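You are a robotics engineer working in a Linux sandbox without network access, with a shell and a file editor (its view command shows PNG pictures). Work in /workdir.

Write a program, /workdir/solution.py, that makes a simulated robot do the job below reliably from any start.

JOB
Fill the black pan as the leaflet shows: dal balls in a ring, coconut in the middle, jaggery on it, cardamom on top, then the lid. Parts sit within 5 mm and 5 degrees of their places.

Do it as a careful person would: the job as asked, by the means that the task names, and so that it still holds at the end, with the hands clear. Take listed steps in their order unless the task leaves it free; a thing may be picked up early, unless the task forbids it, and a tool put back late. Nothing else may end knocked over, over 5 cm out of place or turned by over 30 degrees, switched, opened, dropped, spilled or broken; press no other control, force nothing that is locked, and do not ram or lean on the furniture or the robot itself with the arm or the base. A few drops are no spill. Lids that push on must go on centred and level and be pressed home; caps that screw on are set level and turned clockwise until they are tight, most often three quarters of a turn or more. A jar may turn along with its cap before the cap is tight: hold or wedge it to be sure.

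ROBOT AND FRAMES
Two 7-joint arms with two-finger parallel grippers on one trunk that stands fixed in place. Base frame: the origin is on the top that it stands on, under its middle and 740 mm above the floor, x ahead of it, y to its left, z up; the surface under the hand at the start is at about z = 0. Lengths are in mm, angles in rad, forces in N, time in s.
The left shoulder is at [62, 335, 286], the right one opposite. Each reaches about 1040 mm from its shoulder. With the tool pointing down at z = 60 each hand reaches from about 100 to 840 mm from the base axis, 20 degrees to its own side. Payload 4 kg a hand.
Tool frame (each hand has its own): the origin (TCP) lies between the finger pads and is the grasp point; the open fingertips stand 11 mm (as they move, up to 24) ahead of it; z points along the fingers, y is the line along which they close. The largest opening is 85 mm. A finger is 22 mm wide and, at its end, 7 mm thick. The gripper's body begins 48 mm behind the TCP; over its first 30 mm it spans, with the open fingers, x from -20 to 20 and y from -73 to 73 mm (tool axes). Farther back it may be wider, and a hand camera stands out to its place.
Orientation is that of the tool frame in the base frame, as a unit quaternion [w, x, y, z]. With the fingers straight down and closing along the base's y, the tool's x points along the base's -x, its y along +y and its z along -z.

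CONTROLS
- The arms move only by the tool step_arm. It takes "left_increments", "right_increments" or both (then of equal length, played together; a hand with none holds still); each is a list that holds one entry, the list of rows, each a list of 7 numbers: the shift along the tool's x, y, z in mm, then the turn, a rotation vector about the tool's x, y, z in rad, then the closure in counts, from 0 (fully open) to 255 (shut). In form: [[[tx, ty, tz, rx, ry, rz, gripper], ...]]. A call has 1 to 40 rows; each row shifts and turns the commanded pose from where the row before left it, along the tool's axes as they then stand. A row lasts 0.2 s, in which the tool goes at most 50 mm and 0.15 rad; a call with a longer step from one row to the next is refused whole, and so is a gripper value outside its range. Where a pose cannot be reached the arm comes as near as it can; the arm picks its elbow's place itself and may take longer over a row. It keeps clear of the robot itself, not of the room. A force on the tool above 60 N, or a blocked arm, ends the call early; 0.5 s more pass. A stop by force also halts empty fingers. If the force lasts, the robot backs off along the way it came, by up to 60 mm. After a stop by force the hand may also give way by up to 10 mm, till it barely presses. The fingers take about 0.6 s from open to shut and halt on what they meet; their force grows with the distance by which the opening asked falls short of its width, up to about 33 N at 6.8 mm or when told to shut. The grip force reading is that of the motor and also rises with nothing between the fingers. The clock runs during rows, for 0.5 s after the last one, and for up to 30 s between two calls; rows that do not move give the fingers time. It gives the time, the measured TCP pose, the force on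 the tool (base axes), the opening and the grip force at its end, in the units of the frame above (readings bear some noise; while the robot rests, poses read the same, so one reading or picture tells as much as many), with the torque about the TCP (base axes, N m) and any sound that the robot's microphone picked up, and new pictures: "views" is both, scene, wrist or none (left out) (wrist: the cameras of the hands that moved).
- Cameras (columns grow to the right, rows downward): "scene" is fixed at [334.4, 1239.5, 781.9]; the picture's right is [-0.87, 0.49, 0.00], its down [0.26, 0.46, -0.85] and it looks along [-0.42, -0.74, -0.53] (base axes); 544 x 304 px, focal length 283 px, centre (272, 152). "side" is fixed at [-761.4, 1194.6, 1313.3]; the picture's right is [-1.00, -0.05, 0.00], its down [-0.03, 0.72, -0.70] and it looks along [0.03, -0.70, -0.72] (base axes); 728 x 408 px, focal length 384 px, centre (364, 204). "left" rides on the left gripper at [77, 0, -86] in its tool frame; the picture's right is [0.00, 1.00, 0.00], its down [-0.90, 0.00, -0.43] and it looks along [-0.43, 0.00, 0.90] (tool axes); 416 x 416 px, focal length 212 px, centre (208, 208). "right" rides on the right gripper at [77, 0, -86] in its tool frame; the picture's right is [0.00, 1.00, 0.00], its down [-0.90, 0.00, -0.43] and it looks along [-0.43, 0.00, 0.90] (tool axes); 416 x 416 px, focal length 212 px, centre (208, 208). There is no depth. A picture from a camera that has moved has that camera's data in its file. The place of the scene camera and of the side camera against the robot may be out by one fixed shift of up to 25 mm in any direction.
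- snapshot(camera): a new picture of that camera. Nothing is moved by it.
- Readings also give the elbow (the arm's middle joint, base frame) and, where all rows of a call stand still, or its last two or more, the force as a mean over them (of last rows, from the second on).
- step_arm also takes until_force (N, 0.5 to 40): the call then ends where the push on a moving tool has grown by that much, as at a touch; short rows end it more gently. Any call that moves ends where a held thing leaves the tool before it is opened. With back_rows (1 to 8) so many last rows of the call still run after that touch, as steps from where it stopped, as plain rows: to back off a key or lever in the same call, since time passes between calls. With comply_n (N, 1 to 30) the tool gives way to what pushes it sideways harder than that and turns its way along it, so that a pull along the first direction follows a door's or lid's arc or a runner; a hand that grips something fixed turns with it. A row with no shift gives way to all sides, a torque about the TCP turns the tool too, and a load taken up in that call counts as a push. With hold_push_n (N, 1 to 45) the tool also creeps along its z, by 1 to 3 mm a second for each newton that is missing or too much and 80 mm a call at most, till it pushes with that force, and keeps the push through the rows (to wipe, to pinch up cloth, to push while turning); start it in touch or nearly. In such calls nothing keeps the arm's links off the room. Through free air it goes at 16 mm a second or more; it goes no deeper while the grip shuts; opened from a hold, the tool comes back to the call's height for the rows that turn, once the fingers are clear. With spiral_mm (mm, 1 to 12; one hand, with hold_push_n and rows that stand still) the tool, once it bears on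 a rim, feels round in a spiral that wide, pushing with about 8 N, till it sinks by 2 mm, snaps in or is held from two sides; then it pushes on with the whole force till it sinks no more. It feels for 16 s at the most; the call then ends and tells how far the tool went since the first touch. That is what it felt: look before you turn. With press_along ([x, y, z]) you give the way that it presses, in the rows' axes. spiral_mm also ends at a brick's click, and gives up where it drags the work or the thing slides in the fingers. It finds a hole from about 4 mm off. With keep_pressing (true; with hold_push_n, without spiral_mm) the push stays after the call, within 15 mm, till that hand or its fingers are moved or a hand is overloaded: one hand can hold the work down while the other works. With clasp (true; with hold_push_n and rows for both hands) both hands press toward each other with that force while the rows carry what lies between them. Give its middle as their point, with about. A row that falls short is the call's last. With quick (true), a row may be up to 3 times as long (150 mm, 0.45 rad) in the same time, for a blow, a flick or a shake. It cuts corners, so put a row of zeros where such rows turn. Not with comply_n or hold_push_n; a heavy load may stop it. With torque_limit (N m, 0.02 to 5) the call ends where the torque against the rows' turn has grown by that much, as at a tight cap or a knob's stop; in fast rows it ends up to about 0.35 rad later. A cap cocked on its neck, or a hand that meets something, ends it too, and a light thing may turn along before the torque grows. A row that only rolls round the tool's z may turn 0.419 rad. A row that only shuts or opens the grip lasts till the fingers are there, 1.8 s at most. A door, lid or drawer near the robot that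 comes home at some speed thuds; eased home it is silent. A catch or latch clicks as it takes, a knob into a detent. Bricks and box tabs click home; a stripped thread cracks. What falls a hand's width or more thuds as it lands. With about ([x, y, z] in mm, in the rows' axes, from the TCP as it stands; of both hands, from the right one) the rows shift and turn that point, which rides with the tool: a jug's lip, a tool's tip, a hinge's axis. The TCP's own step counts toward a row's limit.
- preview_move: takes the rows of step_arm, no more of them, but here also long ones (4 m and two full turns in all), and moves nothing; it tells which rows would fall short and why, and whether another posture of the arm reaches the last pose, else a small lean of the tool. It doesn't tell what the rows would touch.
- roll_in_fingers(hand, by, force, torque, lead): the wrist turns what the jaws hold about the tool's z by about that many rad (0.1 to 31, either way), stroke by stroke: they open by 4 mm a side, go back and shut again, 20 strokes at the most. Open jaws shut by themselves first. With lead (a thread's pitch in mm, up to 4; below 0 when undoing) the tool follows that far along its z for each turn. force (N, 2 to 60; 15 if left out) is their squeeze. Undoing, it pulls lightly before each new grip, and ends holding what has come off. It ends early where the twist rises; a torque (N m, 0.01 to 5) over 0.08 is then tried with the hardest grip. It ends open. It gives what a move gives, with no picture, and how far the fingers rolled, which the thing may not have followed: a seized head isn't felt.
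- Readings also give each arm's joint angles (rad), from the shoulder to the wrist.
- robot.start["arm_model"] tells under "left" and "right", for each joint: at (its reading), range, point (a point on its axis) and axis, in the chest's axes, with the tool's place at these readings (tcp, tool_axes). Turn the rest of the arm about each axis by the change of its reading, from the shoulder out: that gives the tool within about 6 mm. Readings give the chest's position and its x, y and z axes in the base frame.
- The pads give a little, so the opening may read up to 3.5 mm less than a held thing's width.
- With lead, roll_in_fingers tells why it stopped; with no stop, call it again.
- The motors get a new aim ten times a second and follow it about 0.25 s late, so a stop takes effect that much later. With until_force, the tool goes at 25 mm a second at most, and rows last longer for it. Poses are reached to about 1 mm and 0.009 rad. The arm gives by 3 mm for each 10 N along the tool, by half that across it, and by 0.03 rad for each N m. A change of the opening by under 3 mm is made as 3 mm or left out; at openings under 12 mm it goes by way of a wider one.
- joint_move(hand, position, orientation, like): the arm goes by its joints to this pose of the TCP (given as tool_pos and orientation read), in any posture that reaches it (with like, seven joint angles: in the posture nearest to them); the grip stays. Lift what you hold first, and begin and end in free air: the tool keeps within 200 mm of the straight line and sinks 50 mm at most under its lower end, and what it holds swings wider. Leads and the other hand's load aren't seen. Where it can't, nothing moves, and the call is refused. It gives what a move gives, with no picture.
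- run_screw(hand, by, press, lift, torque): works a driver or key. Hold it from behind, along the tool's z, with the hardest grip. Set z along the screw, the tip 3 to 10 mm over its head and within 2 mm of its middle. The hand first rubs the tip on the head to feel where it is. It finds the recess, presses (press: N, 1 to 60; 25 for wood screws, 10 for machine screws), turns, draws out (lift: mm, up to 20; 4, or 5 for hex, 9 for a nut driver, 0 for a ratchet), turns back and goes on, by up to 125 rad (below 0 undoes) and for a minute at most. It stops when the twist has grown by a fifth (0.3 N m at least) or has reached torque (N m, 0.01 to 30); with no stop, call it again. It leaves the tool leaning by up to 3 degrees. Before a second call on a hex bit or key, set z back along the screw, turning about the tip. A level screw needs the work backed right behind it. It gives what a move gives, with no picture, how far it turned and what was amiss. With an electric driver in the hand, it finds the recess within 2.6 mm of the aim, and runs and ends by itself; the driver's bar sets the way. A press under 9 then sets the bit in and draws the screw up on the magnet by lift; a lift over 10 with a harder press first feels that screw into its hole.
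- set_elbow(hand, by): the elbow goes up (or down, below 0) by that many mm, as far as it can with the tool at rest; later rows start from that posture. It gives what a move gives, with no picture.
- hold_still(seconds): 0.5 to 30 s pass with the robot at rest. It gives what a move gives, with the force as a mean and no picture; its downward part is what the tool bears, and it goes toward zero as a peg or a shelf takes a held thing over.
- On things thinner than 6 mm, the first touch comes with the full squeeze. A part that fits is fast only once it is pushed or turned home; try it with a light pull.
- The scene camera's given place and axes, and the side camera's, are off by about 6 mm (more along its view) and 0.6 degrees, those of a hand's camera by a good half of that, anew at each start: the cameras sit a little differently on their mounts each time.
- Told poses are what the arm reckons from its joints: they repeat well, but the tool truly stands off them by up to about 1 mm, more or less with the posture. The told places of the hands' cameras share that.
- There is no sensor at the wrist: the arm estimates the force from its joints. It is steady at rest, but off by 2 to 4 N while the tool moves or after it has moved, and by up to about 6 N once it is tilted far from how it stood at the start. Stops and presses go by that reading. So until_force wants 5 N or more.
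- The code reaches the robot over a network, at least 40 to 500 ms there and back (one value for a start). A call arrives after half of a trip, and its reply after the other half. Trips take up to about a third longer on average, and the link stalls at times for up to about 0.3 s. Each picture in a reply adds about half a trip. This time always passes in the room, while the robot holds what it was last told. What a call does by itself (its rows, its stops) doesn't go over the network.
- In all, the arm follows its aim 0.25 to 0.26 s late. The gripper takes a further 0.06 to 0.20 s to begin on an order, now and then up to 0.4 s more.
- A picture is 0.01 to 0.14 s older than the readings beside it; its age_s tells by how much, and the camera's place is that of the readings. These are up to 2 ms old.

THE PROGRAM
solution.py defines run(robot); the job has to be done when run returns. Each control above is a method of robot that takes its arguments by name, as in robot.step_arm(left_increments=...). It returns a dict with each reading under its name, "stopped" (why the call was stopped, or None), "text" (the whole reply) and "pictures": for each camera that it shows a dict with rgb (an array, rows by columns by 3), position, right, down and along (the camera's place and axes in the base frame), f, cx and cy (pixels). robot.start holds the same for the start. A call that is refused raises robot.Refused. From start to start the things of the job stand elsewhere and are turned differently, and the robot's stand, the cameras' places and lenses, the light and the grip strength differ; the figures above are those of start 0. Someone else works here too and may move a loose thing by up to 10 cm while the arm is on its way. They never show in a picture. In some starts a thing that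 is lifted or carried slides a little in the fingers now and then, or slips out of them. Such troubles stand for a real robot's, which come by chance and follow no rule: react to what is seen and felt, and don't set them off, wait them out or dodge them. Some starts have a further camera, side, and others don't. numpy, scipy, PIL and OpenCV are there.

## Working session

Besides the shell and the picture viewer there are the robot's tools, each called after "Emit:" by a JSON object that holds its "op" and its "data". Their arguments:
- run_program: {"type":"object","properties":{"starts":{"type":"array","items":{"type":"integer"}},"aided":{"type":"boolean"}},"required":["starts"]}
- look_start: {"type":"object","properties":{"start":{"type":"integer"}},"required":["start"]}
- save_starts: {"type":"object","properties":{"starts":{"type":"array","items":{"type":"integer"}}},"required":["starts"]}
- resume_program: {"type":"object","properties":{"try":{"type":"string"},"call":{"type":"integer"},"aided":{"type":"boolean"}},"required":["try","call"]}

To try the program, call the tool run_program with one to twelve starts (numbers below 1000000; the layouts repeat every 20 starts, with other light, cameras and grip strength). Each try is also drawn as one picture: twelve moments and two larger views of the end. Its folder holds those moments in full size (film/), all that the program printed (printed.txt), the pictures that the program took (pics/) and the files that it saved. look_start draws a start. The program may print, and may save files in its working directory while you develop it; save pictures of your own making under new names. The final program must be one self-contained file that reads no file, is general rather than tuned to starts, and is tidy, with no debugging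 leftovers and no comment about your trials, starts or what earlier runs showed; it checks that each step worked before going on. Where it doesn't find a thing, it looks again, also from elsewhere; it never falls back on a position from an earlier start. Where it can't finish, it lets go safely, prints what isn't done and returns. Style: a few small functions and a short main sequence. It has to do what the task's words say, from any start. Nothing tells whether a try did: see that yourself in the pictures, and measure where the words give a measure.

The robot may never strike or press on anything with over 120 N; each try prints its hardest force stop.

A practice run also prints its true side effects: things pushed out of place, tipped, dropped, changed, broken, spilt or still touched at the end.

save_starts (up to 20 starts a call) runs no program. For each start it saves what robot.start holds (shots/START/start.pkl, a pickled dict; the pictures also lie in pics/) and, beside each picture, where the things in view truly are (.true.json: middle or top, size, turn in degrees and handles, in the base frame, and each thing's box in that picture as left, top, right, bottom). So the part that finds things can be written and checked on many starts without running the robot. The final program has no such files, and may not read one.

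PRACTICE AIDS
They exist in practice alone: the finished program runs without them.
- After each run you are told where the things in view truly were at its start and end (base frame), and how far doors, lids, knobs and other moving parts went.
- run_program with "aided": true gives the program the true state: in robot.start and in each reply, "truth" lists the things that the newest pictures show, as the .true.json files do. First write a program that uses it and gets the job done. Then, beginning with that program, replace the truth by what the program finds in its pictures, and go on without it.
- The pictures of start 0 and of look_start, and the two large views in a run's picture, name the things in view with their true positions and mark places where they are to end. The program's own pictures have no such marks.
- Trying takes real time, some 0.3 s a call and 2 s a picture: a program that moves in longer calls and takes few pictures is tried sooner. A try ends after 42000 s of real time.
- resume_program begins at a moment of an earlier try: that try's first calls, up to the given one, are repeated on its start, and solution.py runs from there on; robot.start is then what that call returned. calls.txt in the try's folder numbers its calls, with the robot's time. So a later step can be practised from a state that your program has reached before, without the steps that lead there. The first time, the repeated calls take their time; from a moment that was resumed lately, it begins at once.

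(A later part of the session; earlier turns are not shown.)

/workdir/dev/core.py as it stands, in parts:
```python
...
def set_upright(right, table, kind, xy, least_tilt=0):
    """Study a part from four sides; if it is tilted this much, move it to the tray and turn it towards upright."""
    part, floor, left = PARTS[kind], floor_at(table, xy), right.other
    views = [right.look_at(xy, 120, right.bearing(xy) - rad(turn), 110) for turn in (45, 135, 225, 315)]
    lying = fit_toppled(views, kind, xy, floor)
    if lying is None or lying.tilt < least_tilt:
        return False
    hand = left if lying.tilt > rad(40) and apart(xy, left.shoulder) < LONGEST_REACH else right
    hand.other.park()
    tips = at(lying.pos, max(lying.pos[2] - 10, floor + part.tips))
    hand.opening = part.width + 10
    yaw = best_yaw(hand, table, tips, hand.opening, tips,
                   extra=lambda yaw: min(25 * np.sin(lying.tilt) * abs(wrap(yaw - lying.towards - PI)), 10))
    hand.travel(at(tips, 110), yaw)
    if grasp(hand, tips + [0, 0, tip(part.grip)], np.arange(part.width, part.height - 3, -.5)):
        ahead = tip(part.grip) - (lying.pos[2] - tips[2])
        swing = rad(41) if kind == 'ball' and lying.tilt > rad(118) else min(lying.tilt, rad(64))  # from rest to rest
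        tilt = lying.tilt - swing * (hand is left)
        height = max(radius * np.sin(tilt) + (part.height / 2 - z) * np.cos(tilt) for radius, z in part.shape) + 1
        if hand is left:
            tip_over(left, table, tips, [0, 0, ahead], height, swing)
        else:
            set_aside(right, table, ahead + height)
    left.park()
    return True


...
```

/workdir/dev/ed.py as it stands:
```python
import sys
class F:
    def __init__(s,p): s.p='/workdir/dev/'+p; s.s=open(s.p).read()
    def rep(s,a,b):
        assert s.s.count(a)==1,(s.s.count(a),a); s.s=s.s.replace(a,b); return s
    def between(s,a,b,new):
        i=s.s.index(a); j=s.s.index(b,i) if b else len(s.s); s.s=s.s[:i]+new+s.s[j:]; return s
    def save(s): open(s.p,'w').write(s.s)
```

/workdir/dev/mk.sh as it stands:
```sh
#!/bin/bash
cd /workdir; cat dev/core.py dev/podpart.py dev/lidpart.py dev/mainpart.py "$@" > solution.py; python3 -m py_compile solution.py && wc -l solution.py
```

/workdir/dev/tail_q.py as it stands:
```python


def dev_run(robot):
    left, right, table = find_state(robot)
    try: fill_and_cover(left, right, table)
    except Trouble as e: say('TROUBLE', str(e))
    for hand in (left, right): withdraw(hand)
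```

```bash
cd /workdir; cat dev/podpart.py dev/lidpart.py dev/mainpart.py; cat dev/trace.py
```

```text
# ---------------------------------------------------------------- the cardamom

def pod_from_above(hand, table, xy):
    """The cardamom near this point, measured with the camera right over it."""
    in_pan = apart(xy, table.pan) < 120
    view = hand.look_at(xy, 100 if in_pan else 145, hand.bearing(xy) + hand.side * rad(70), 0)
    for _ in range(2):
        pod = fit_pod(view, xy, place_of(table, 8)[2] if apart(xy, table.pan) < 18 else floor_at(table, xy))
        if pod is None:
            break
        xy = pod.pos
    return pod


def locate_pod(hand, table):
    """The cardamom: where it was just seen, else on or near the tray, else hidden behind a ball."""
    pod = table.pod and pod_from_above(hand, table, table.pod.pos)
    pan_views = (hand.look_at(table.pan, 130, hand.bearing(table.pan) - rad(turn), 130) for turn in (30, 100, 170, 240, 310))
    views = chain(tray_views(hand, table), pan_views)
    while not pod and (view := next(views, None)):
        pod = find_pod(view, table)
        pod = pod and (pod_from_above(hand, table, pod.pos) or pod)
    return pod


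def plan_pinch(hands, table, pod, failed):
    """The best way to pinch the cardamom with room for the hand; a turn of 0 takes it across its waist."""
    points, plans = obstacles(table, pod.pos), []
    points = points[apart(points, pod.pos) < 130]
    spine = pod.pos[:2] + np.linspace(-9, 9, 7)[:, None, None] * unit(pod.axis)
    leaning = apart(points, spine).min(initial=99) < 4
    along_walls = table.tray.yaw - pod.axis + np.arange(4) * PI / 2
    for hand, turn in product(hands, np.r_[rad(np.arange(0, 360, 15)), along_walls]):
        yaw = hand.wound(pod.axis + turn, pod.pos)
        if abs(hand.twist(yaw, pod.pos) - PI) > rad(168) or apart(pod.pos, hand.shoulder) > LONGEST_REACH:
            continue
        axes = hand.leaned(pod.pos + [0, 0, 25], frame(yaw))
        opening = np.hypot(POD_LENGTH * np.sin(turn), POD_WIDTH * np.cos(turn)) + 8
        slant = abs(axes[2, :2]) @ [11, opening / 2]
        for shift, rise in product((0, 3, -3, 5.5, -5.5, 8, -8), (0, TRAY_WALL - TRAY_FLOOR, 13) if leaning else [0]):
            tips = pod.pos + at(shift * unit(yaw), rise + slant + (.7 if rise or pod.pos[2] > 10 else -.8))
            gap = room(points, tips + [0, 0, 5], axes, opening)
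            cost = (2 * rise + 4 * slant + .6 * abs(shift) + 6 * abs(np.sin(turn)) + 6 * abs(np.sin(2 * turn))
                    + 3 * (hand.side > 0) + 5 * max(3.5 - gap, 0) + abs(hand.twist(yaw, tips) - rad(100)) / 5)
            cost += sum(20 for old in failed if old.hand is hand and norm(old.tips - tips) < 12
                        and abs(wrap(old.yaw - yaw, 0, PI)) < rad(25))
            square = not leaning and abs(np.sin(turn)) < .01 and shift == rise == 0 and slant < .8
            plans.append(SimpleNamespace(hand=hand, tips=tips, pos=tips - axes[:, 2] * tip(POD_WIDTH), yaw=yaw,
                                         tilt=tilt_of(axes, yaw), opening=opening, square=square, gap=gap, cost=cost))
    if not plans:
        raise Trouble('the cardamom lies out of reach')
    return min(plans, key=lambda plan: plan.cost)


def draw_inward(hand, table, pod):
    """Press a fingertip on a cardamom that lies at the foot of the pan's wall, and draw it away from there."""
    outward = np.arctan2(*(pod.pos[:2] - table.pan)[::-1])
    above = at(table.pan + 88.5 * unit(outward), 115)
    hand.opening = 6
    hand.travel(above, hand.wound(outward + PI / 2, above, PI))
    hand.lower(at(above, PAN_FLOOR + tip(6) + 3))
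    hand.play(hand.rows_to(hand.pos - at(24 * unit(outward), 0), hand.yaw, hand.tilt, 2), hold_push_n=5)
    hand.shift(80)


def make_room(hand, table, pod):
    """Make way to a cardamom on the pan's floor by taking out a ball or drawing it off the wall; give its new place."""
    table.pod = pod
    ball = min((pos for kind, pos in table.in_pan if kind == 'ball'), key=lambda pos: apart(pos, pod.pos), default=None)
    if ball is None or apart(ball, pod.pos) > 60 and apart(pod.pos, table.pan) > 85:
        draw_inward(hand, table, pod)
    elif pick(hand, table, 'ball', ball):
        table.loose.append(('ball', set_aside(hand, table, tip(PARTS['ball'].grip) + PARTS['ball'].tips)))
    survey_pan(hand, table)
    return pod_from_above(hand, table, (table.pod or pod).pos) or pod


def pinch(hand, pos, yaw, tilt, opening):
    hand.other.park()
    hand.opening = opening
    hand.travel(at(pos, max(pos[2] + 30, 115)), yaw, tilt)
    return grasp(hand, pos, [width for width in (15, 5.5) if width < opening - 6])


def view_end_on(right, table):
    """Show the held cardamom to the other camera: the picture, and the place and axes of its cross-section."""
    left, holding, viewing = right.other, (-PI / 2, (0, rad(43))), (PI / 2, (0, rad(47)))
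    arrived = right.travel(at(from_tray(table, (60, 30)), 150), *holding)
    middle, across = right.pos + POD_AHEAD * right.axes[:, 2], right.axes.T[[2, 1]]
    place, back = middle - frame(*viewing) @ [77, 0, -36], frame(*viewing) @ [0, 0, -90]
    arrived = arrived and left.travel(place + back, *viewing) and left.move(place, *viewing, step=25)
    view = left.look() if arrived else None
    left.move(left.pos + back, left.yaw, left.tilt)
    left.park()
    right.move(right.pos)
    return view, middle, across


def ridge_side(right, table):
    """0 if the held cardamom's flat belly is down; else the finger that its ridge points to; None if unseen."""
    view, middle, across = view_end_on(right, table)
    if view is None:
        return None
    around = grid(*[np.arange(-12, 12.1, .2)] * 2)
    section = around[cv2.GaussianBlur(np.nan_to_num(view.sample('pod', middle + around @ across)), (0, 0), 3) > .45]
    if not 25 < len(section) * .2 ** 2 < 75:
        return None
    depths, sideways = np.arange(1, 9, .1), np.arange(-2.2, 2.3, .2)
    profile = np.nan_to_num(view.sample('dark', middle + (np.median(section, 0) + grid(depths, sideways)) @ across))
    edge = depths[(profile[:-6] - profile[6:]).argmax(0)]
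    pieces = np.cumsum(abs(np.diff(edge, prepend=edge[0])) > .5)  # a jump in the edge is the side of a finger
    own = pieces == np.bincount(pieces).argmax()
    if own.sum() < 10:
        return None
    bend, slope, _ = np.polyfit(sideways[own] - sideways[own].mean(), edge[own], 2)
    return 0 if abs(slope) < .17 and abs(bend) < .12 else np.copysign(1, -slope)


def roll_over(right, table, side):
    """Pass the cardamom to the left hand, which takes it by its ends and pitches it back onto its belly."""
    left, spot = right.other, free_spot(table)
    yaw = left.bearing(spot) + rad(45)
    set_aside(right, table, POD_RELEASE, yaw + PI - side * PI / 2)
    right.park()
    pod = pod_from_above(left, table, spot)
    if pod is None:
        return
    yaw, tilt = wrap(pod.axis + PI / 2, yaw, PI), (0, rad(-20))
    axes = frame(yaw, tilt)
    pads, low_corner = axes @ [7.5, 0, tip(POD_LENGTH)], axes @ [11, 0, tip(POD_LENGTH)]
    pos = pod.pos - at(pads, low_corner[2] + .8)
    if pinch(left, pos, yaw, tilt, POD_LENGTH + 8):
        tip_over(left, table, table.pod.pos if table.pod else spot, axes.T @ (pod.pos + [0, 0, 3] - pos), 17, rad(66))


def put_pod(hand, table):
    """Lay the held cardamom on the jaggery; tell whether it was still held when let go."""
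    for _ in range(3):
        jaggery = [pos for kind, pos in table.in_pan if kind == 'jaggery']
        target = at(np.mean([place_of(table, 8)] + jaggery, 0), place_of(table, 8)[2] + tip(POD_WIDTH) + 1.5)
        hand.travel(target + [0, 0, 25], hand.wound(table.handle + POD_TURN, target, PI))
        if pan_stands_still(hand, table):
            break
    held = hand.loaded() and hand.lower(target) < 3
    hand.grip(15)
    hand.shift(30, 10)
    return held


def garnish(left, right, table):
    """Bring the cardamom upright onto the jaggery, checking all that lies under it each time."""
    failed, regrips = [], 0
    for attempt in range(24):
        left.park()
        fill(right, table)
        table.step, pod = 8, locate_pod(right, table)
        if pod is None:
            continue
        table.pod_upright &= apart(pod.pos, table.pan) < 10
        turn = abs(wrap(pod.axis - table.handle - POD_TURN, 0, PI))
        if table.pod_upright and apart(pod.pos, table.pan) < NEAR and turn < rad(min(2.5 + attempt / 5, 4.5)):
            return
        for _ in range(5):
            at_wall = apart(pod.pos, table.pan) > 91
            if pod.pos[2] == PAN_FLOOR and (at_wall or plan_pinch([right, left], table, pod, failed).gap < 1.5):
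                pod = make_room(right, table, pod)
        plan = plan_pinch([right, left], table, pod, failed)
        if not pinch(plan.hand, plan.pos, plan.yaw, plan.tilt, plan.opening):
            failed.append(plan)
            continue
        askew = abs(plan.hand.width - POD_SEATED) > 1.1 and regrips < 2 and not table.pod_upright
        if askew or not (plan.square and plan.hand is right) or len(table.in_pan) < 8:
            regrips += plan.square
            set_aside(plan.hand, table, POD_RELEASE)
            continue
        side, regrips = 0 if table.pod_upright else ridge_side(right, table), 0
        if side == 0:
            table.pod_upright = put_pod(right, table)
        elif side is None:
            set_aside(right, table, POD_RELEASE)
        else:
            roll_over(right, table, side)
    raise Trouble('the cardamom could not be brought to its place')


# ---------------------------------------------------------------- the lid

def follow_pan(view, table):
    """Keep track of the pan by its ring of balls, which shows through the glass."""
    balls = np.array([pos[:2] for pos in find_parts(view, 'ball', table) if apart(pos, table.pan) < 190]).reshape(-1, 2)
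    ring = np.array([place_of(table, step)[:2] for step in range(6)])
    shifts = (balls[:, None] - ring).reshape(-1, 2)
    agreeing = max((shifts[apart(shifts, shift) < 6] for shift in sorted(shifts, key=norm)), key=len, default=[])
    if len(agreeing) >= 3 and norm(agreeing.mean(0)) > 4:
        table.pan = table.pan + agreeing.mean(0)


def locate_lid(hand, table, likely):
    for xy in [likely[:2], *table.pan + [(0, 170), (0, 320), (0, 0), (110, 300), (-110, 300), (0, 420)]]:
        views = [hand.look_at(xy, 240, hand.bearing(xy) + rad(turn), 90) for turn in (230, 50)]
        if apart(xy, table.pan) < 50:
            follow_pan(views[1], table)
        lid = find_lid(views)
        if lid:
            return lid
    raise Trouble('the lid was not found')


def take_lid(hand, table, lid):
    """Take the lid by its knob, lift it over the pan's rim and level it; tell whether it came along."""
    yaw = (hand.bearing(lid.pos) + hand.bearing(table.pan)) / 2 + rad(70)
    axes = rot(*lid.tilt, 0) @ frame(yaw)
    hand.opening = 70
    hand.travel(lid.pos - axes[:, 2] * KNOB_GRIP + [0, 0, 42], yaw, tilt_of(axes, yaw))
    fit = fit_lid([hand.look()], lid.pos, lid.tilt)
    if fit.quality < .25 or apart(fit.pos, lid.pos) > 8:
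        return False
    if hand.lower(fit.pos - axes[:, 2] * KNOB_GRIP) < 8:
        hand.grip(0)
    hand.move(at(hand.pos, LID_SEATED + KNOB_GRIP + 35), yaw, hand.tilt, 20)
    hand.move(hand.pos)
    return hand.width > 20 and hand.holding


def set_lid(hand, table, rest=None):
    """Carry the lid to the pan, or to its resting place, see how it hangs, and let it down until it bears."""
    hand.move(at(table.pan if rest is None else rest, hand.pos[2]), step=25)
    view = hand.look()
    if rest is None:
        follow_pan(view, table)
    hanging = hand.pos - [0, 0, KNOB_GRIP]
    held = fit_lid([view], hanging, reaches=(14, 8, 4))
    middle, level = (held.pos, rot(*held.tilt, 0).T) if held.quality > .25 else (hanging, np.eye(3))
    target = (at(table.pan, LID_SEATED) if rest is None else rest) + level @ (hand.pos - middle)
    hand.move(at(target, hand.pos[2]), hand.yaw, tilt_of(level @ hand.axes, hand.yaw), 15)
    if hand.width > 20:
        hand.move(target + [0, 0, 18], hand.yaw, hand.tilt, 15)
        hand.lower(target - [0, 0, 3])


def cover(hand, table):
    """Put the lid on. If it comes to lie askew it is taken off again, for the filling to be checked."""
    lid = locate_lid(hand, table, table.pan + (0, 290))
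    rest, askew = at(lid.pos, LID_LYING), False
    for _ in range(8):
        likely = lid.pos
        if take_lid(hand, table, lid):
            set_lid(hand, table, rest if askew else None)
            likely = hand.pos
        hand.grip(70)
        hand.move(at(hand.pos, 190), hand.yaw, hand.tilt, 20)
        lid = locate_lid(hand, table, likely)
        on_pan = lid.pos[2] > LID_LYING + 8
        if askew and not on_pan:
            return False
        if not askew and apart(lid.pos, table.pan) < NEAR_ENOUGH and abs(lid.pos[2] - LID_SEATED) < 2.8 and not lid.tilt.any():
            return True
        askew = on_pan
    raise Trouble('the lid could not be seated')


# ---------------------------------------------------------------- the job

def prepare(left, right, table):
    for hand in (left, right):
        hand.move(at(hand.pos, 340), 0)
    for hand in (left, right):
        hand.move(np.array([440, 420 * hand.side, 340.]), 0)
        hand.swivel(rad(70))
    calibrate(left, table)
    left.park()
    calibrate(right, table)
    locate_tray(right, table)
    right.home[1] = table.tray.pos[1] - 280


def fill_and_cover(left, right, table):
    for _ in range(5):
        garnish(left, right, table)
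        table.step = 9
        right.park()
        if cover(left, table):
            return
    raise Trouble('the lid kept lying askew')


def withdraw(hand):
    """Set down whatever is still held, and take the hand clear of the work."""
    if hand.holding:
        hand.lower(at(hand.pos, 25))
        hand.grip(min(hand.width + 10, 85))
    hand.park()


def run(robot):
    left, right = Hand(robot, 'left'), Hand(robot, 'right')
    left.other, right.other = right, left
    table = SimpleNamespace(pan=np.array([400., 40]), handle=PI / 4, tray=None, loose=[], in_pan=[], strays=[],
                            undisturbed=[], taken=Counter(), pod=None, pod_upright=False, step=0)
    try:
        prepare(left, right, table)
        fill_and_cover(left, right, table)
    except (Trouble, robot.Refused) as reason:
        print(f'Not done: {", ".join(STEPS[table.step:])} ({reason}).')
    for hand in sorted((left, right), key=lambda hand: not hand.holding):
        withdraw(hand)


# ---- development tracing
import functools, pickle, os
np.set_printoptions(precision=1, suppress=True, linewidth=220)
OUT = open('trace.txt', 'w', buffering=1); DEPTH = [0]; CALLS = [0]
def fmt(v):
    if isinstance(v, Hand): return v.name[0].upper()
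    if isinstance(v, View): return 'view'
    if isinstance(v, SimpleNamespace):
        return 'T' if hasattr(v, 'strays') else '<' + ' '.join(f'{k}={fmt(x)}' for k, x in vars(v).items() if k != 'points') + '>'
    if isinstance(v, (float, np.floating)): return f'{v:.2f}'
    if isinstance(v, (list, tuple)): return '(' + ' '.join(map(fmt, v))[:400] + ')'
    return str(v)[:80].replace('\n', ' ')
def say(*a): print(CALLS[0], ' ' * DEPTH[0], *map(fmt, a), file=OUT)
def traced(f):
    @functools.wraps(f)
    def g(*a, **k):
        DEPTH[0] += 1
        try: r = f(*a, **k)
        finally: DEPTH[0] -= 1
        if f.__name__ != 'survey_pan': say(f.__name__, [x for x in a if not isinstance(x, (View, list)) and np.size(x) < 4 and not (f.__name__ == 'plan_pinch' and isinstance(x, SimpleNamespace))], '->', r)
        if f.__name__ in ('pod_from_above',) and 'truth' in LAST[0]: say('   truth', str(truth()))
        if f.__name__ == 'survey_pan':
            t = a[1]; say('   pan', t.pan, np.degrees(t.handle), 'off', np.array([min(99, miss(t, s)) for s in range(8)]), t.strays or '')
            pickle.dump((t, [(h.mount, h.floor_colour, h.yaw, h.opening) for h in HANDS], CALLS[0]), open(f'state{CALLS[0]}.pkl', 'wb'))
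        return r
    return g
for _n in 'solve_mount survey_pan choose_part pick put make_room locate_pod locate_lid take_lid set_lid cover pod_from_above plan_pinch ridge_side roll_over put_pod set_aside tip_over fit_toppled draw_inward'.split():
    if _n in globals() and _n != 'fit_part': globals()[_n] = traced(globals()[_n])
HANDS = []
_init, _play, _move, _grip, _look = Hand.__init__, Hand.play, Hand.move, Hand.grip, Hand.look
def __init(s, *a): _init(s, *a); HANDS.append(s)
def _wrapcall(robot, name):
    f = getattr(robot, name)
    def g(**k):
        try: r = f(**k)
        except robot.Refused as e: say('REFUSED', name, str(e)[:80], str(e)[80:160]); raise
        CALLS[0] += 1; g.last = LAST[0] = r
        if 0: say('REACH', [l[50:200] for l in r['text'].split('\n') if 'out of reach' in l][0][-75:], HANDS[0].pos, HANDS[1].pos)
        if name == 'set_elbow': say('elbow', k['hand'][0], J3.get(k['hand']), r[k['hand'] + '_joint angles'][2])
        if name == 'joint_move' and (np.abs(np.array(r[k['hand'] + '_joint angles']) - k['like']).max() > .35): say('swivel', k['hand'][0], np.array(k['like']), np.array(r[k['hand'] + '_joint angles']))
        if 'right_elbow' in r and r['right_elbow'][1] < HANDS[1].home[1] - 45 and CALLS[0] > 9: say('ELBOW OUT', np.array(r['right_elbow']))
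        for h in ('left', 'right'): J3[h] = r[h + '_joint angles'][2] if h + '_joint angles' in r else J3.get(h)
        tr = r.get('truth') or []
        for t in tr: SEEN[t['name']] = t
        b = [t for t in tr if 'dal ball' in t['name']]
        if len(b) == 6: SEEN['balls'] = b
        if r.get('stopped'): say('STOP', r['stopped'][15:85])
        return r
    return g
SEEN = {}; LAST = [None]; J3 = {}
def __move(s, pos, *a, **k):
    r = _move(s, pos, *a, **k)
    if not r: say('short', s, pos, s.pos - pos, str(k))
    return r
def __grip(s, w): _grip(s, w); say('grip', w, s.width, LAST[0][s.name + '_gripper_force'], s.pos, round(np.degrees(s.yaw)), 'j3', LAST[0][s.name + '_joint angles'][2])
Hand.__init__, Hand.move, Hand.grip = __init, __move, __grip
_run = run
def run(robot):
    R = SimpleNamespace(start=robot.start, Refused=robot.Refused, **{n: _wrapcall(robot, n) for n in ('step_arm', 'snapshot', 'joint_move', 'set_elbow')})
    (globals().get('dev_run') or _run)(R)
    if 'black puran pan' in SEEN and 'balls' in SEEN:
        p = SEEN['black puran pan']; h = rad(p['yaw'] + 135); c = np.array(p['centre'][:2]) - 49.5 * unit(h)
        ring = c + 69 * unit(h - rad(15) + np.arange(6) * PI / 3)
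        B = np.array([b['centre'] for b in SEEN['balls']])
        o = 'balls ' + ' '.join('%.1f' % apart(B, q).min() for q in ring) + ' z%d t%d' % (B[:, 2].max(), max(b['tilt'] for b in SEEN['balls']))
        for n in ('coconut cake', 'jaggery block', 'large cardamom', 'glass lid'):
            t = SEEN.get(n)
            if t: o += ' | %s %.1f z%d t%d' % (n.split()[n[0] in 'lg'][:3], apart(t['centre'], c), t['centre'][2], t['tilt']) + (' y%d' % wrap(t['yaw'] - p['yaw'], 0, 180) if n[0] in 'lg' else '')
        print('SCORE', o, file=OUT)

def resume(robot, path):
    left, right = Hand(robot, 'left'), Hand(robot, 'right')
    left.other, right.other = right, left
    table, hands, CALLS[0] = pickle.load(open(path, 'rb'))
    if table.tray: right.home[1] = table.tray.pos[1] - 280
    for h, s in zip((left, right), hands): h.mount, h.floor_colour, h.yaw, h.opening = s
    if not hasattr(table, 'pod_upright'): table.pod_upright = False
    if not hasattr(table, 'undisturbed'): table.undisturbed = [p for _, p in table.in_pan + table.loose]
    if not hasattr(table, 'pod'): table.pod = None
    if not hasattr(table, 'taken'): table.taken = Counter(k for k, _ in table.in_pan)
    return left, right, table
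def find_state(robot):
    import glob
    p = np.array(robot.start['right_tool_pos'])
    want = open('/workdir/dev/resume.txt').read().strip()
    return resume(robot, '/workdir/runs/' + want)
def truth(name='cardamom'):
    t = [t for t in LAST[0].get('truth', []) if name in t['name']]
    return (t[0]['centre'], t[0]['yaw'], t[0]['tilt']) if t else None
```

```bash
cd /workdir; ls runs/045_start82/*.pkl | tail -30 | tr '\n' ' '; echo 045_start82/state1055.pkl > dev/resume.txt; dev/mk.sh dev/trace.py dev/tail_q.py; grep -n "^10[4-9][0-9]" runs/045_start82/trace.txt | cut -c1-200 | head -30
```

```text
runs/045_start82/state148.pkl runs/045_start82/state1484.pkl runs/045_start82/state1511.pkl runs/045_start82/state1537.pkl runs/045_start82/state1559.pkl runs/045_start82/state1588.pkl runs/045_start82/state172.pkl runs/045_start82/state194.pkl runs/045_start82/state215.pkl runs/045_start82/state242.pkl runs/045_start82/state316.pkl runs/045_start82/state389.pkl runs/045_start82/state457.pkl runs/045_start82/state475.pkl runs/045_start82/state515.pkl runs/045_start82/state54.pkl runs/045_start82/state554.pkl runs/045_start82/state593.pkl runs/045_start82/state632.pkl runs/045_start82/state671.pkl runs/045_start82/state710.pkl runs/045_start82/state749.pkl runs/045_start82/state75.pkl runs/045_start82/state788.pkl runs/045_start82/state827.pkl runs/045_start82/state866.pkl runs/045_start82/state905.pkl runs/045_start82/state944.pkl runs/045_start82/state983.pkl runs/045_start82/state99.pkl 1291 solution.py
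173:1041   pod_from_above (R T [225.5  -8.6   0. ]) -> None
174:1041      truth ([302.0, -18.0, 127.0], 82.0, 88)
175:1041  locate_pod (R T) -> <pos=[225.5  -8.6   0. ] axis=-1.21>
176:1041  plan_pinch () -> <hand=R tips=[225.5  -8.6  -0.8] pos=[225.5  -8.6  23.2] yaw=0.36 tilt=[0. 0.] opening=29.00 square=False gap=7.97 cost=6.20>
177:1045  grip 15 14.90 0.10 [224.6  -7.6  24.2] 21 j3 -0.17
178:1046  grip 25 24.80 0.10 [224.6  -7.6  24.2] 21 j3 -0.17
179:1047  grip 5.50 5.90 0.00 [224.6  -7.6  24.2] 21 j3 -0.17
180:1051  grip 29.00 28.70 0.00 [225.1  -7.1  91.5] 21 j3 -0.28
181:1055     pan [366.7  29.2] 43.96 off [1.5 0.3 0.7 1.5 1.1 1.4 1.4 2. ] 
182:1058   pod_from_above (R T [289.4 -32.9   4.9]) -> <pos=[291.  -30.2   4.9] axis=-1.15>
183:1058      truth ([290.0, -29.0, 10.0], 23.0, 66)
184:1058  locate_pod (R T) -> <pos=[291.  -30.2   4.9] axis=-1.15>
185:1058  plan_pinch () -> <hand=R tips=[291.  -30.2   4.1] pos=[291.  -30.2  28.1] yaw=0.68 tilt=[0. 0.] opening=28.42 square=False gap=-6.32 cost=58.20>
186:1066    grip 43.50 44.60 0.90 [304.8  -4.5  30.9] -142 j3 -0.04
187:1067    grip 53.50 53.10 0.00 [304.8  -4.5  30.9] -142 j3 -0.04
188:1068    STOP 6 (right hand): the held thing left the tool; the commanded pose is no
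189:1069    grip 43.17 43.20 0.80 [304.8  -4.5  31.3] -142 j3 -0.04
190:1070    grip 53.17 52.80 0.10 [304.9  -4.5  31.3] -142 j3 -0.04
191:1071    grip 42.83 43.20 0.60 [304.9  -4.5  31.3] -142 j3 -0.04
192:1072    grip 52.83 52.80 0.10 [304.9  -4.5  31.3] -142 j3 -0.04
193:1073    grip 42.50 43.20 0.00 [304.9  -4.5  31.2] -142 j3 -0.04
194:1074    grip 52.50 52.10 0.10 [304.9  -4.5  31.2] -142 j3 -0.04
195:1075    grip 42.17 42.90 1.00 [305.   -4.5  31.3] -142 j3 -0.04
196:1076    grip 52.17 52.50 0.10 [305.   -4.5  31.2] -142 j3 -0.04
197:1077    grip 41.83 42.20 2.20 [305.   -4.5  31.4] -142 j3 -0.04
198:1079   pick (R T ball [305.4  -5.3   4.9]) -> True
199:1085    grip 50.20 50.20 0.00 [ 397.7 -155.3   28.7] -92 j3 0.08
200:1086   set_aside (R T 25.48) -> [ 397.7 -153.9    4.2]
201:1090      pan [366.4  29.1] 43.95 off [ 1.4  0.4  0.7 68.5  1.1  1.6  1.4  1.8] 
202:1093   pod_from_above (R T [291.  -30.2   4.9]) -> <pos=[289.5 -28.9   4.9] axis=-1.06>
```

Emit:
{"op": "resume_program", "data": {"try": "045_start82", "call": 1055, "aided": true}}

```text
start 82: the program ran to its end; ended at 2492 s after 185 calls; force stops 0; side effects: none; picture: runs/048_start82/film.png
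truly, at the start (base frame, mm): black puran pan middle [402.0, 63.0, 25.0], turned -91.0 degrees; dal ball middle [283.0, -160.0, 21.0], turned 90.0 degrees; dal ball middle [283.0, -235.0, 21.0], turned 140.0 degrees; dal ball middle [358.0, -160.0, 21.0], turned -170.0 degrees; dal ball middle [358.0, -235.0, 21.0], turned -120.0 degrees; dal ball middle [433.0, -160.0, 21.0], turned -70.0 degrees; dal ball middle [433.0, -235.0, 21.0], turned -20.0 degrees; coconut cake middle [423.0, -335.0, 14.0], turned 90.0 degrees; jaggery block middle [336.0, -312.0, 15.0], turned 90.0 degrees; large cardamom middle [334.0, -381.0, 8.0], turned 141.0 degrees; glass lid middle [360.0, 319.0, 34.0], turned -91.0 degrees; ingredient tray middle [358.0, -260.0, 9.0], turned -90.0 degrees; puran leaflet middle [640.0, -104.0, 133.0], turned -91.0 degrees; orange t-shirt middle [377.0, -568.0, 36.0], its own corners (two of the hem, then the upper outer ends) [[373.0, -489.0, 5.0], [381.0, -561.0, 5.0], [279.0, -617.0, 5.0], [454.0, -513.0, 5.0]], the middle of its top edge [355.0, -652.0, 9.0], 21% lying open; washing basket middle [368.0, -565.0, 40.0], turned 180.0 degrees
truly, at the end (base frame, mm): black puran pan middle [402.0, 63.0, 25.0], turned -91.0 degrees; dal ball middle [425.0, 61.0, 22.0], turned 109.0 degrees; dal ball middle [306.0, -4.0, 22.0], turned -16.0 degrees; dal ball middle [367.0, 98.0, 22.0], turned 145.0 degrees; dal ball middle [366.0, -39.0, 22.0], turned -164.0 degrees; dal ball middle [307.0, 64.0, 22.0], turned -96.0 degrees; dal ball middle [425.0, -4.0, 22.0], turned -23.0 degrees; coconut cake middle [365.0, 29.0, 15.0], turned 130.0 degrees; jaggery block middle [366.0, 29.0, 36.0], turned 136.0 degrees; glass lid middle [368.0, 27.0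, 76.0], turned -89.0 degrees; orange t-shirt middle [377.0, -568.0, 36.0], its own corners (two of the hem, then the upper outer ends) [[373.0, -489.0, 5.0], [381.0, -561.0, 5.0], [279.0, -617.0, 5.0], [454.0, -513.0, 5.0]], the middle of its top edge [355.0, -652.0, 9.0], 21% lying open; washing basket middle [368.0, -565.0, 40.0], turned 180.0 degrees; red napkin middle [393.0, 579.0, 15.0], its own corners [[360.0, 549.0, 1.0], [303.0, 609.0, 7.0], [362.0, 640.0, 3.0], [485.0, 483.0, 1.0]], 33% lying open; ingredient tray middle [358.0, -261.0, 9.0], turned -90.0 degrees
```

```bash
cd /workdir; grep -v " grip " runs/048_start82/trace.txt | cut -c1-220 | head -70
```

```text
1057     pan [366.2  29.1] 43.94 off [1.5 0.4 0.6 1.4 1.1 1.4 1.4 2. ] 
1060   pod_from_above (R T [288.9 -33.1   4.9]) -> <pos=[291.3 -29.9   4.9] axis=-1.20>
1060      truth ([290.0, -29.0, 10.0], 23.0, 66)
1060  locate_pod (R T) -> <pos=[291.3 -29.9   4.9] axis=-1.20>
1072   pick (R T ball [304.8  -5.3   4.9]) -> True
1079   set_aside (R T 25.48) -> [ 397.7 -153.9    4.2]
1083      pan [366.3  28.9] 43.93 off [ 1.4  0.4  0.8 68.4  1.3  1.6  1.3  2. ] 
1086   pod_from_above (R T [289.4 -29.    4.9]) -> <pos=[290.  -29.5   4.9] axis=-1.25>
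1086      truth ([290.0, -28.0, 9.0], 28.0, 82)
1086  make_room (R T <pos=[291.3 -29.9   4.9] axis=-1.20>) -> <pos=[290.  -29.5   4.9] axis=-1.25>
1091    STOP 17 (right hand): the force on the tool changed by as much as was asked
1092    STOP 1 (right hand): the force on the tool changed by as much as was asked;
1092    short R [296.1 -24.8  31.9] [0.7 0.3 4.6] {'until_force': 6}
1095   draw_inward (R T <pos=[290.  -29.5   4.9] axis=-1.25>) -> None
1098      pan [366.5  29. ] 43.96 off [ 1.5  0.4  0.7 68.5  1.2  1.8  1.4  2. ] 
1101   pod_from_above (R T [295.  -24.5   4.9]) -> <pos=[295.4 -25.    4.9] axis=-1.00>
1101      truth ([294.0, -25.0, 9.0], 33.0, 0)
1101  make_room (R T <pos=[290.  -29.5   4.9] axis=-1.25>) -> <pos=[295.4 -25.    4.9] axis=-1.00>
1101  plan_pinch () -> <hand=R tips=[302.1 -20.8   4.1] pos=[302.1 -20.8  28.1] yaw=0.57 tilt=[0. 0.] opening=29.00 square=False gap=3.30 cost=12.09>
1101  plan_pinch () -> <hand=R tips=[302.1 -20.8   4.1] pos=[302.1 -20.8  28.1] yaw=0.57 tilt=[0. 0.] opening=29.00 square=False gap=3.30 cost=12.09>
1101  plan_pinch () -> <hand=R tips=[302.1 -20.8   4.1] pos=[302.1 -20.8  28.1] yaw=0.57 tilt=[0. 0.] opening=29.00 square=False gap=3.30 cost=12.09>
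1101  plan_pinch () -> <hand=R tips=[302.1 -20.8   4.1] pos=[302.1 -20.8  28.1] yaw=0.57 tilt=[0. 0.] opening=29.00 square=False gap=3.30 cost=12.09>
1116  set_aside (R T 24.20) -> [ 322.8 -153.3    4.2]
1120     pan [366.4  29.2] 43.99 off [ 1.4  0.5  0.6 68.6  1.2  1.5  1.3  1.9] 
1124  choose_part (R T 3) -> [ 398.6 -153.4    4.2]
1142  fit_toppled (ball [ 398.6 -153.4] 4.20) -> <pos=[ 398.3 -153.8   19.7] tilt=0.05 towards=2.31>
1154  pick (R T ball [ 398.6 -153.4    4.2] 0) -> True
1162  put (R T 3 [ 398.6 -153.4    4.2]) -> None
1166     pan [366.5  28.8] 44.02 off [1.5 0.4 0.6 0.1 1.  1.6 1.4 1.9] 
1169   pod_from_above (R T [ 322.3 -143.     4.2]) -> <pos=[ 323.3 -144.4    4.2] axis=0.05>
1169      truth ([322.0, -144.0, 8.0], -86.0, 0)
1169  locate_pod (R T) -> <pos=[ 323.3 -144.4    4.2] axis=0.05>
1169  plan_pinch () -> <hand=R tips=[ 323.3 -144.4    3.4] pos=[ 323.3 -144.4   27.4] yaw=0.05 tilt=[0. 0.] opening=17.00 square=True gap=12.04 cost=0.24>
1172  STOP 18 (right hand): the force on the tool changed by as much as was asked
1182   elbow l -0.57 -0.58
1184   elbow l -0.85 -0.24
1192   elbow l 0.38 0.38
1194  ridge_side (R T) -> 0
1201  put_pod (R T) -> True
1204     pan [366.5  28.8] 44.02 off [1.5 0.4 0.6 0.2 1.  1.6 1.3 1.8] 
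1207   pod_from_above (R T [374.2  23.1   4.9]) -> <pos=[368.1  28.1  46.9] axis=-0.02>
1207      truth ([367.0, 28.0, 51.0], -91.0, 0)
1207  locate_pod (R T) -> <pos=[368.1  28.1  46.9] axis=-0.02>
1215   locate_lid (L T [366.5 318.8]) -> <pos=[359.8 318.7  12.6] tilt=[-0.  0.] quality=0.78>
1222   take_lid (L T <pos=[359.8 318.7  12.6] tilt=[-0.  0.] quality=0.78>) -> True
1228    STOP 5 (left hand): the force on the tool changed by as much as was asked; 
1229    STOP 1 (left hand): the force on the tool changed by as much as was asked; 
1229    short L [368.3  25.9 115.4] [-0.  -0.   5.3] {'until_force': 6}
1229   set_lid (L T None) -> None
1238   locate_lid (L T [368.3  25.9 120.7]) -> <pos=[367.8  26.6  52.3] tilt=[-0. -0.] quality=0.80>
1238  cover (L T) -> True
SCORE balls 2.0 0.7 0.3 0.8 1.6 3.0 z22 t0 | coc 1.4 z15 t0 | jag 0.6 z36 t0 | car 0.9 z51 t0 y0 | lid 2.3 z76 t0 y2
```

```bash
cd /workdir; python3 - <<'E'
import sys; sys.path.insert(0,'dev')
from ed import F
F('core.py').rep("np.arange(part.width, part.height - 3, -.5)):", "np.arange(part.width, part.height - 3, -.5), 2.5):").save()
E
grep -n "part.height - 3" dev/core.py; dev/mk.sh dev/trace.py; cp solution.py dev/keep_049.py; cat dev/sum.sh
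```

```text
794:    if grasp(hand, tips + [0, 0, tip(part.grip)], np.arange(part.width, part.height - 3, -.5), 2.5):
1284 solution.py
#!/bin/bash
cd /workdir/runs; for d in $1_*; do python3 ../dev/grips.py $d; echo " pinches $(grep -c plan_pinch $d/trace.txt) rolls $(grep -c roll_over $d/trace.txt) lids $(grep -c take_lid $d/trace.txt)$(grep -h SCORE $d/trace.txt | sed 's/ z22 t0//; s/ z15 t0//; s/ z36 t0//; s/ z51 t0//; s/ z76 t0//; s/SCORE//')"; grep -E "ELBOW|REFUSED|blocked|limit" $d/trace.txt | head -3 | cut -c1-120; done
```

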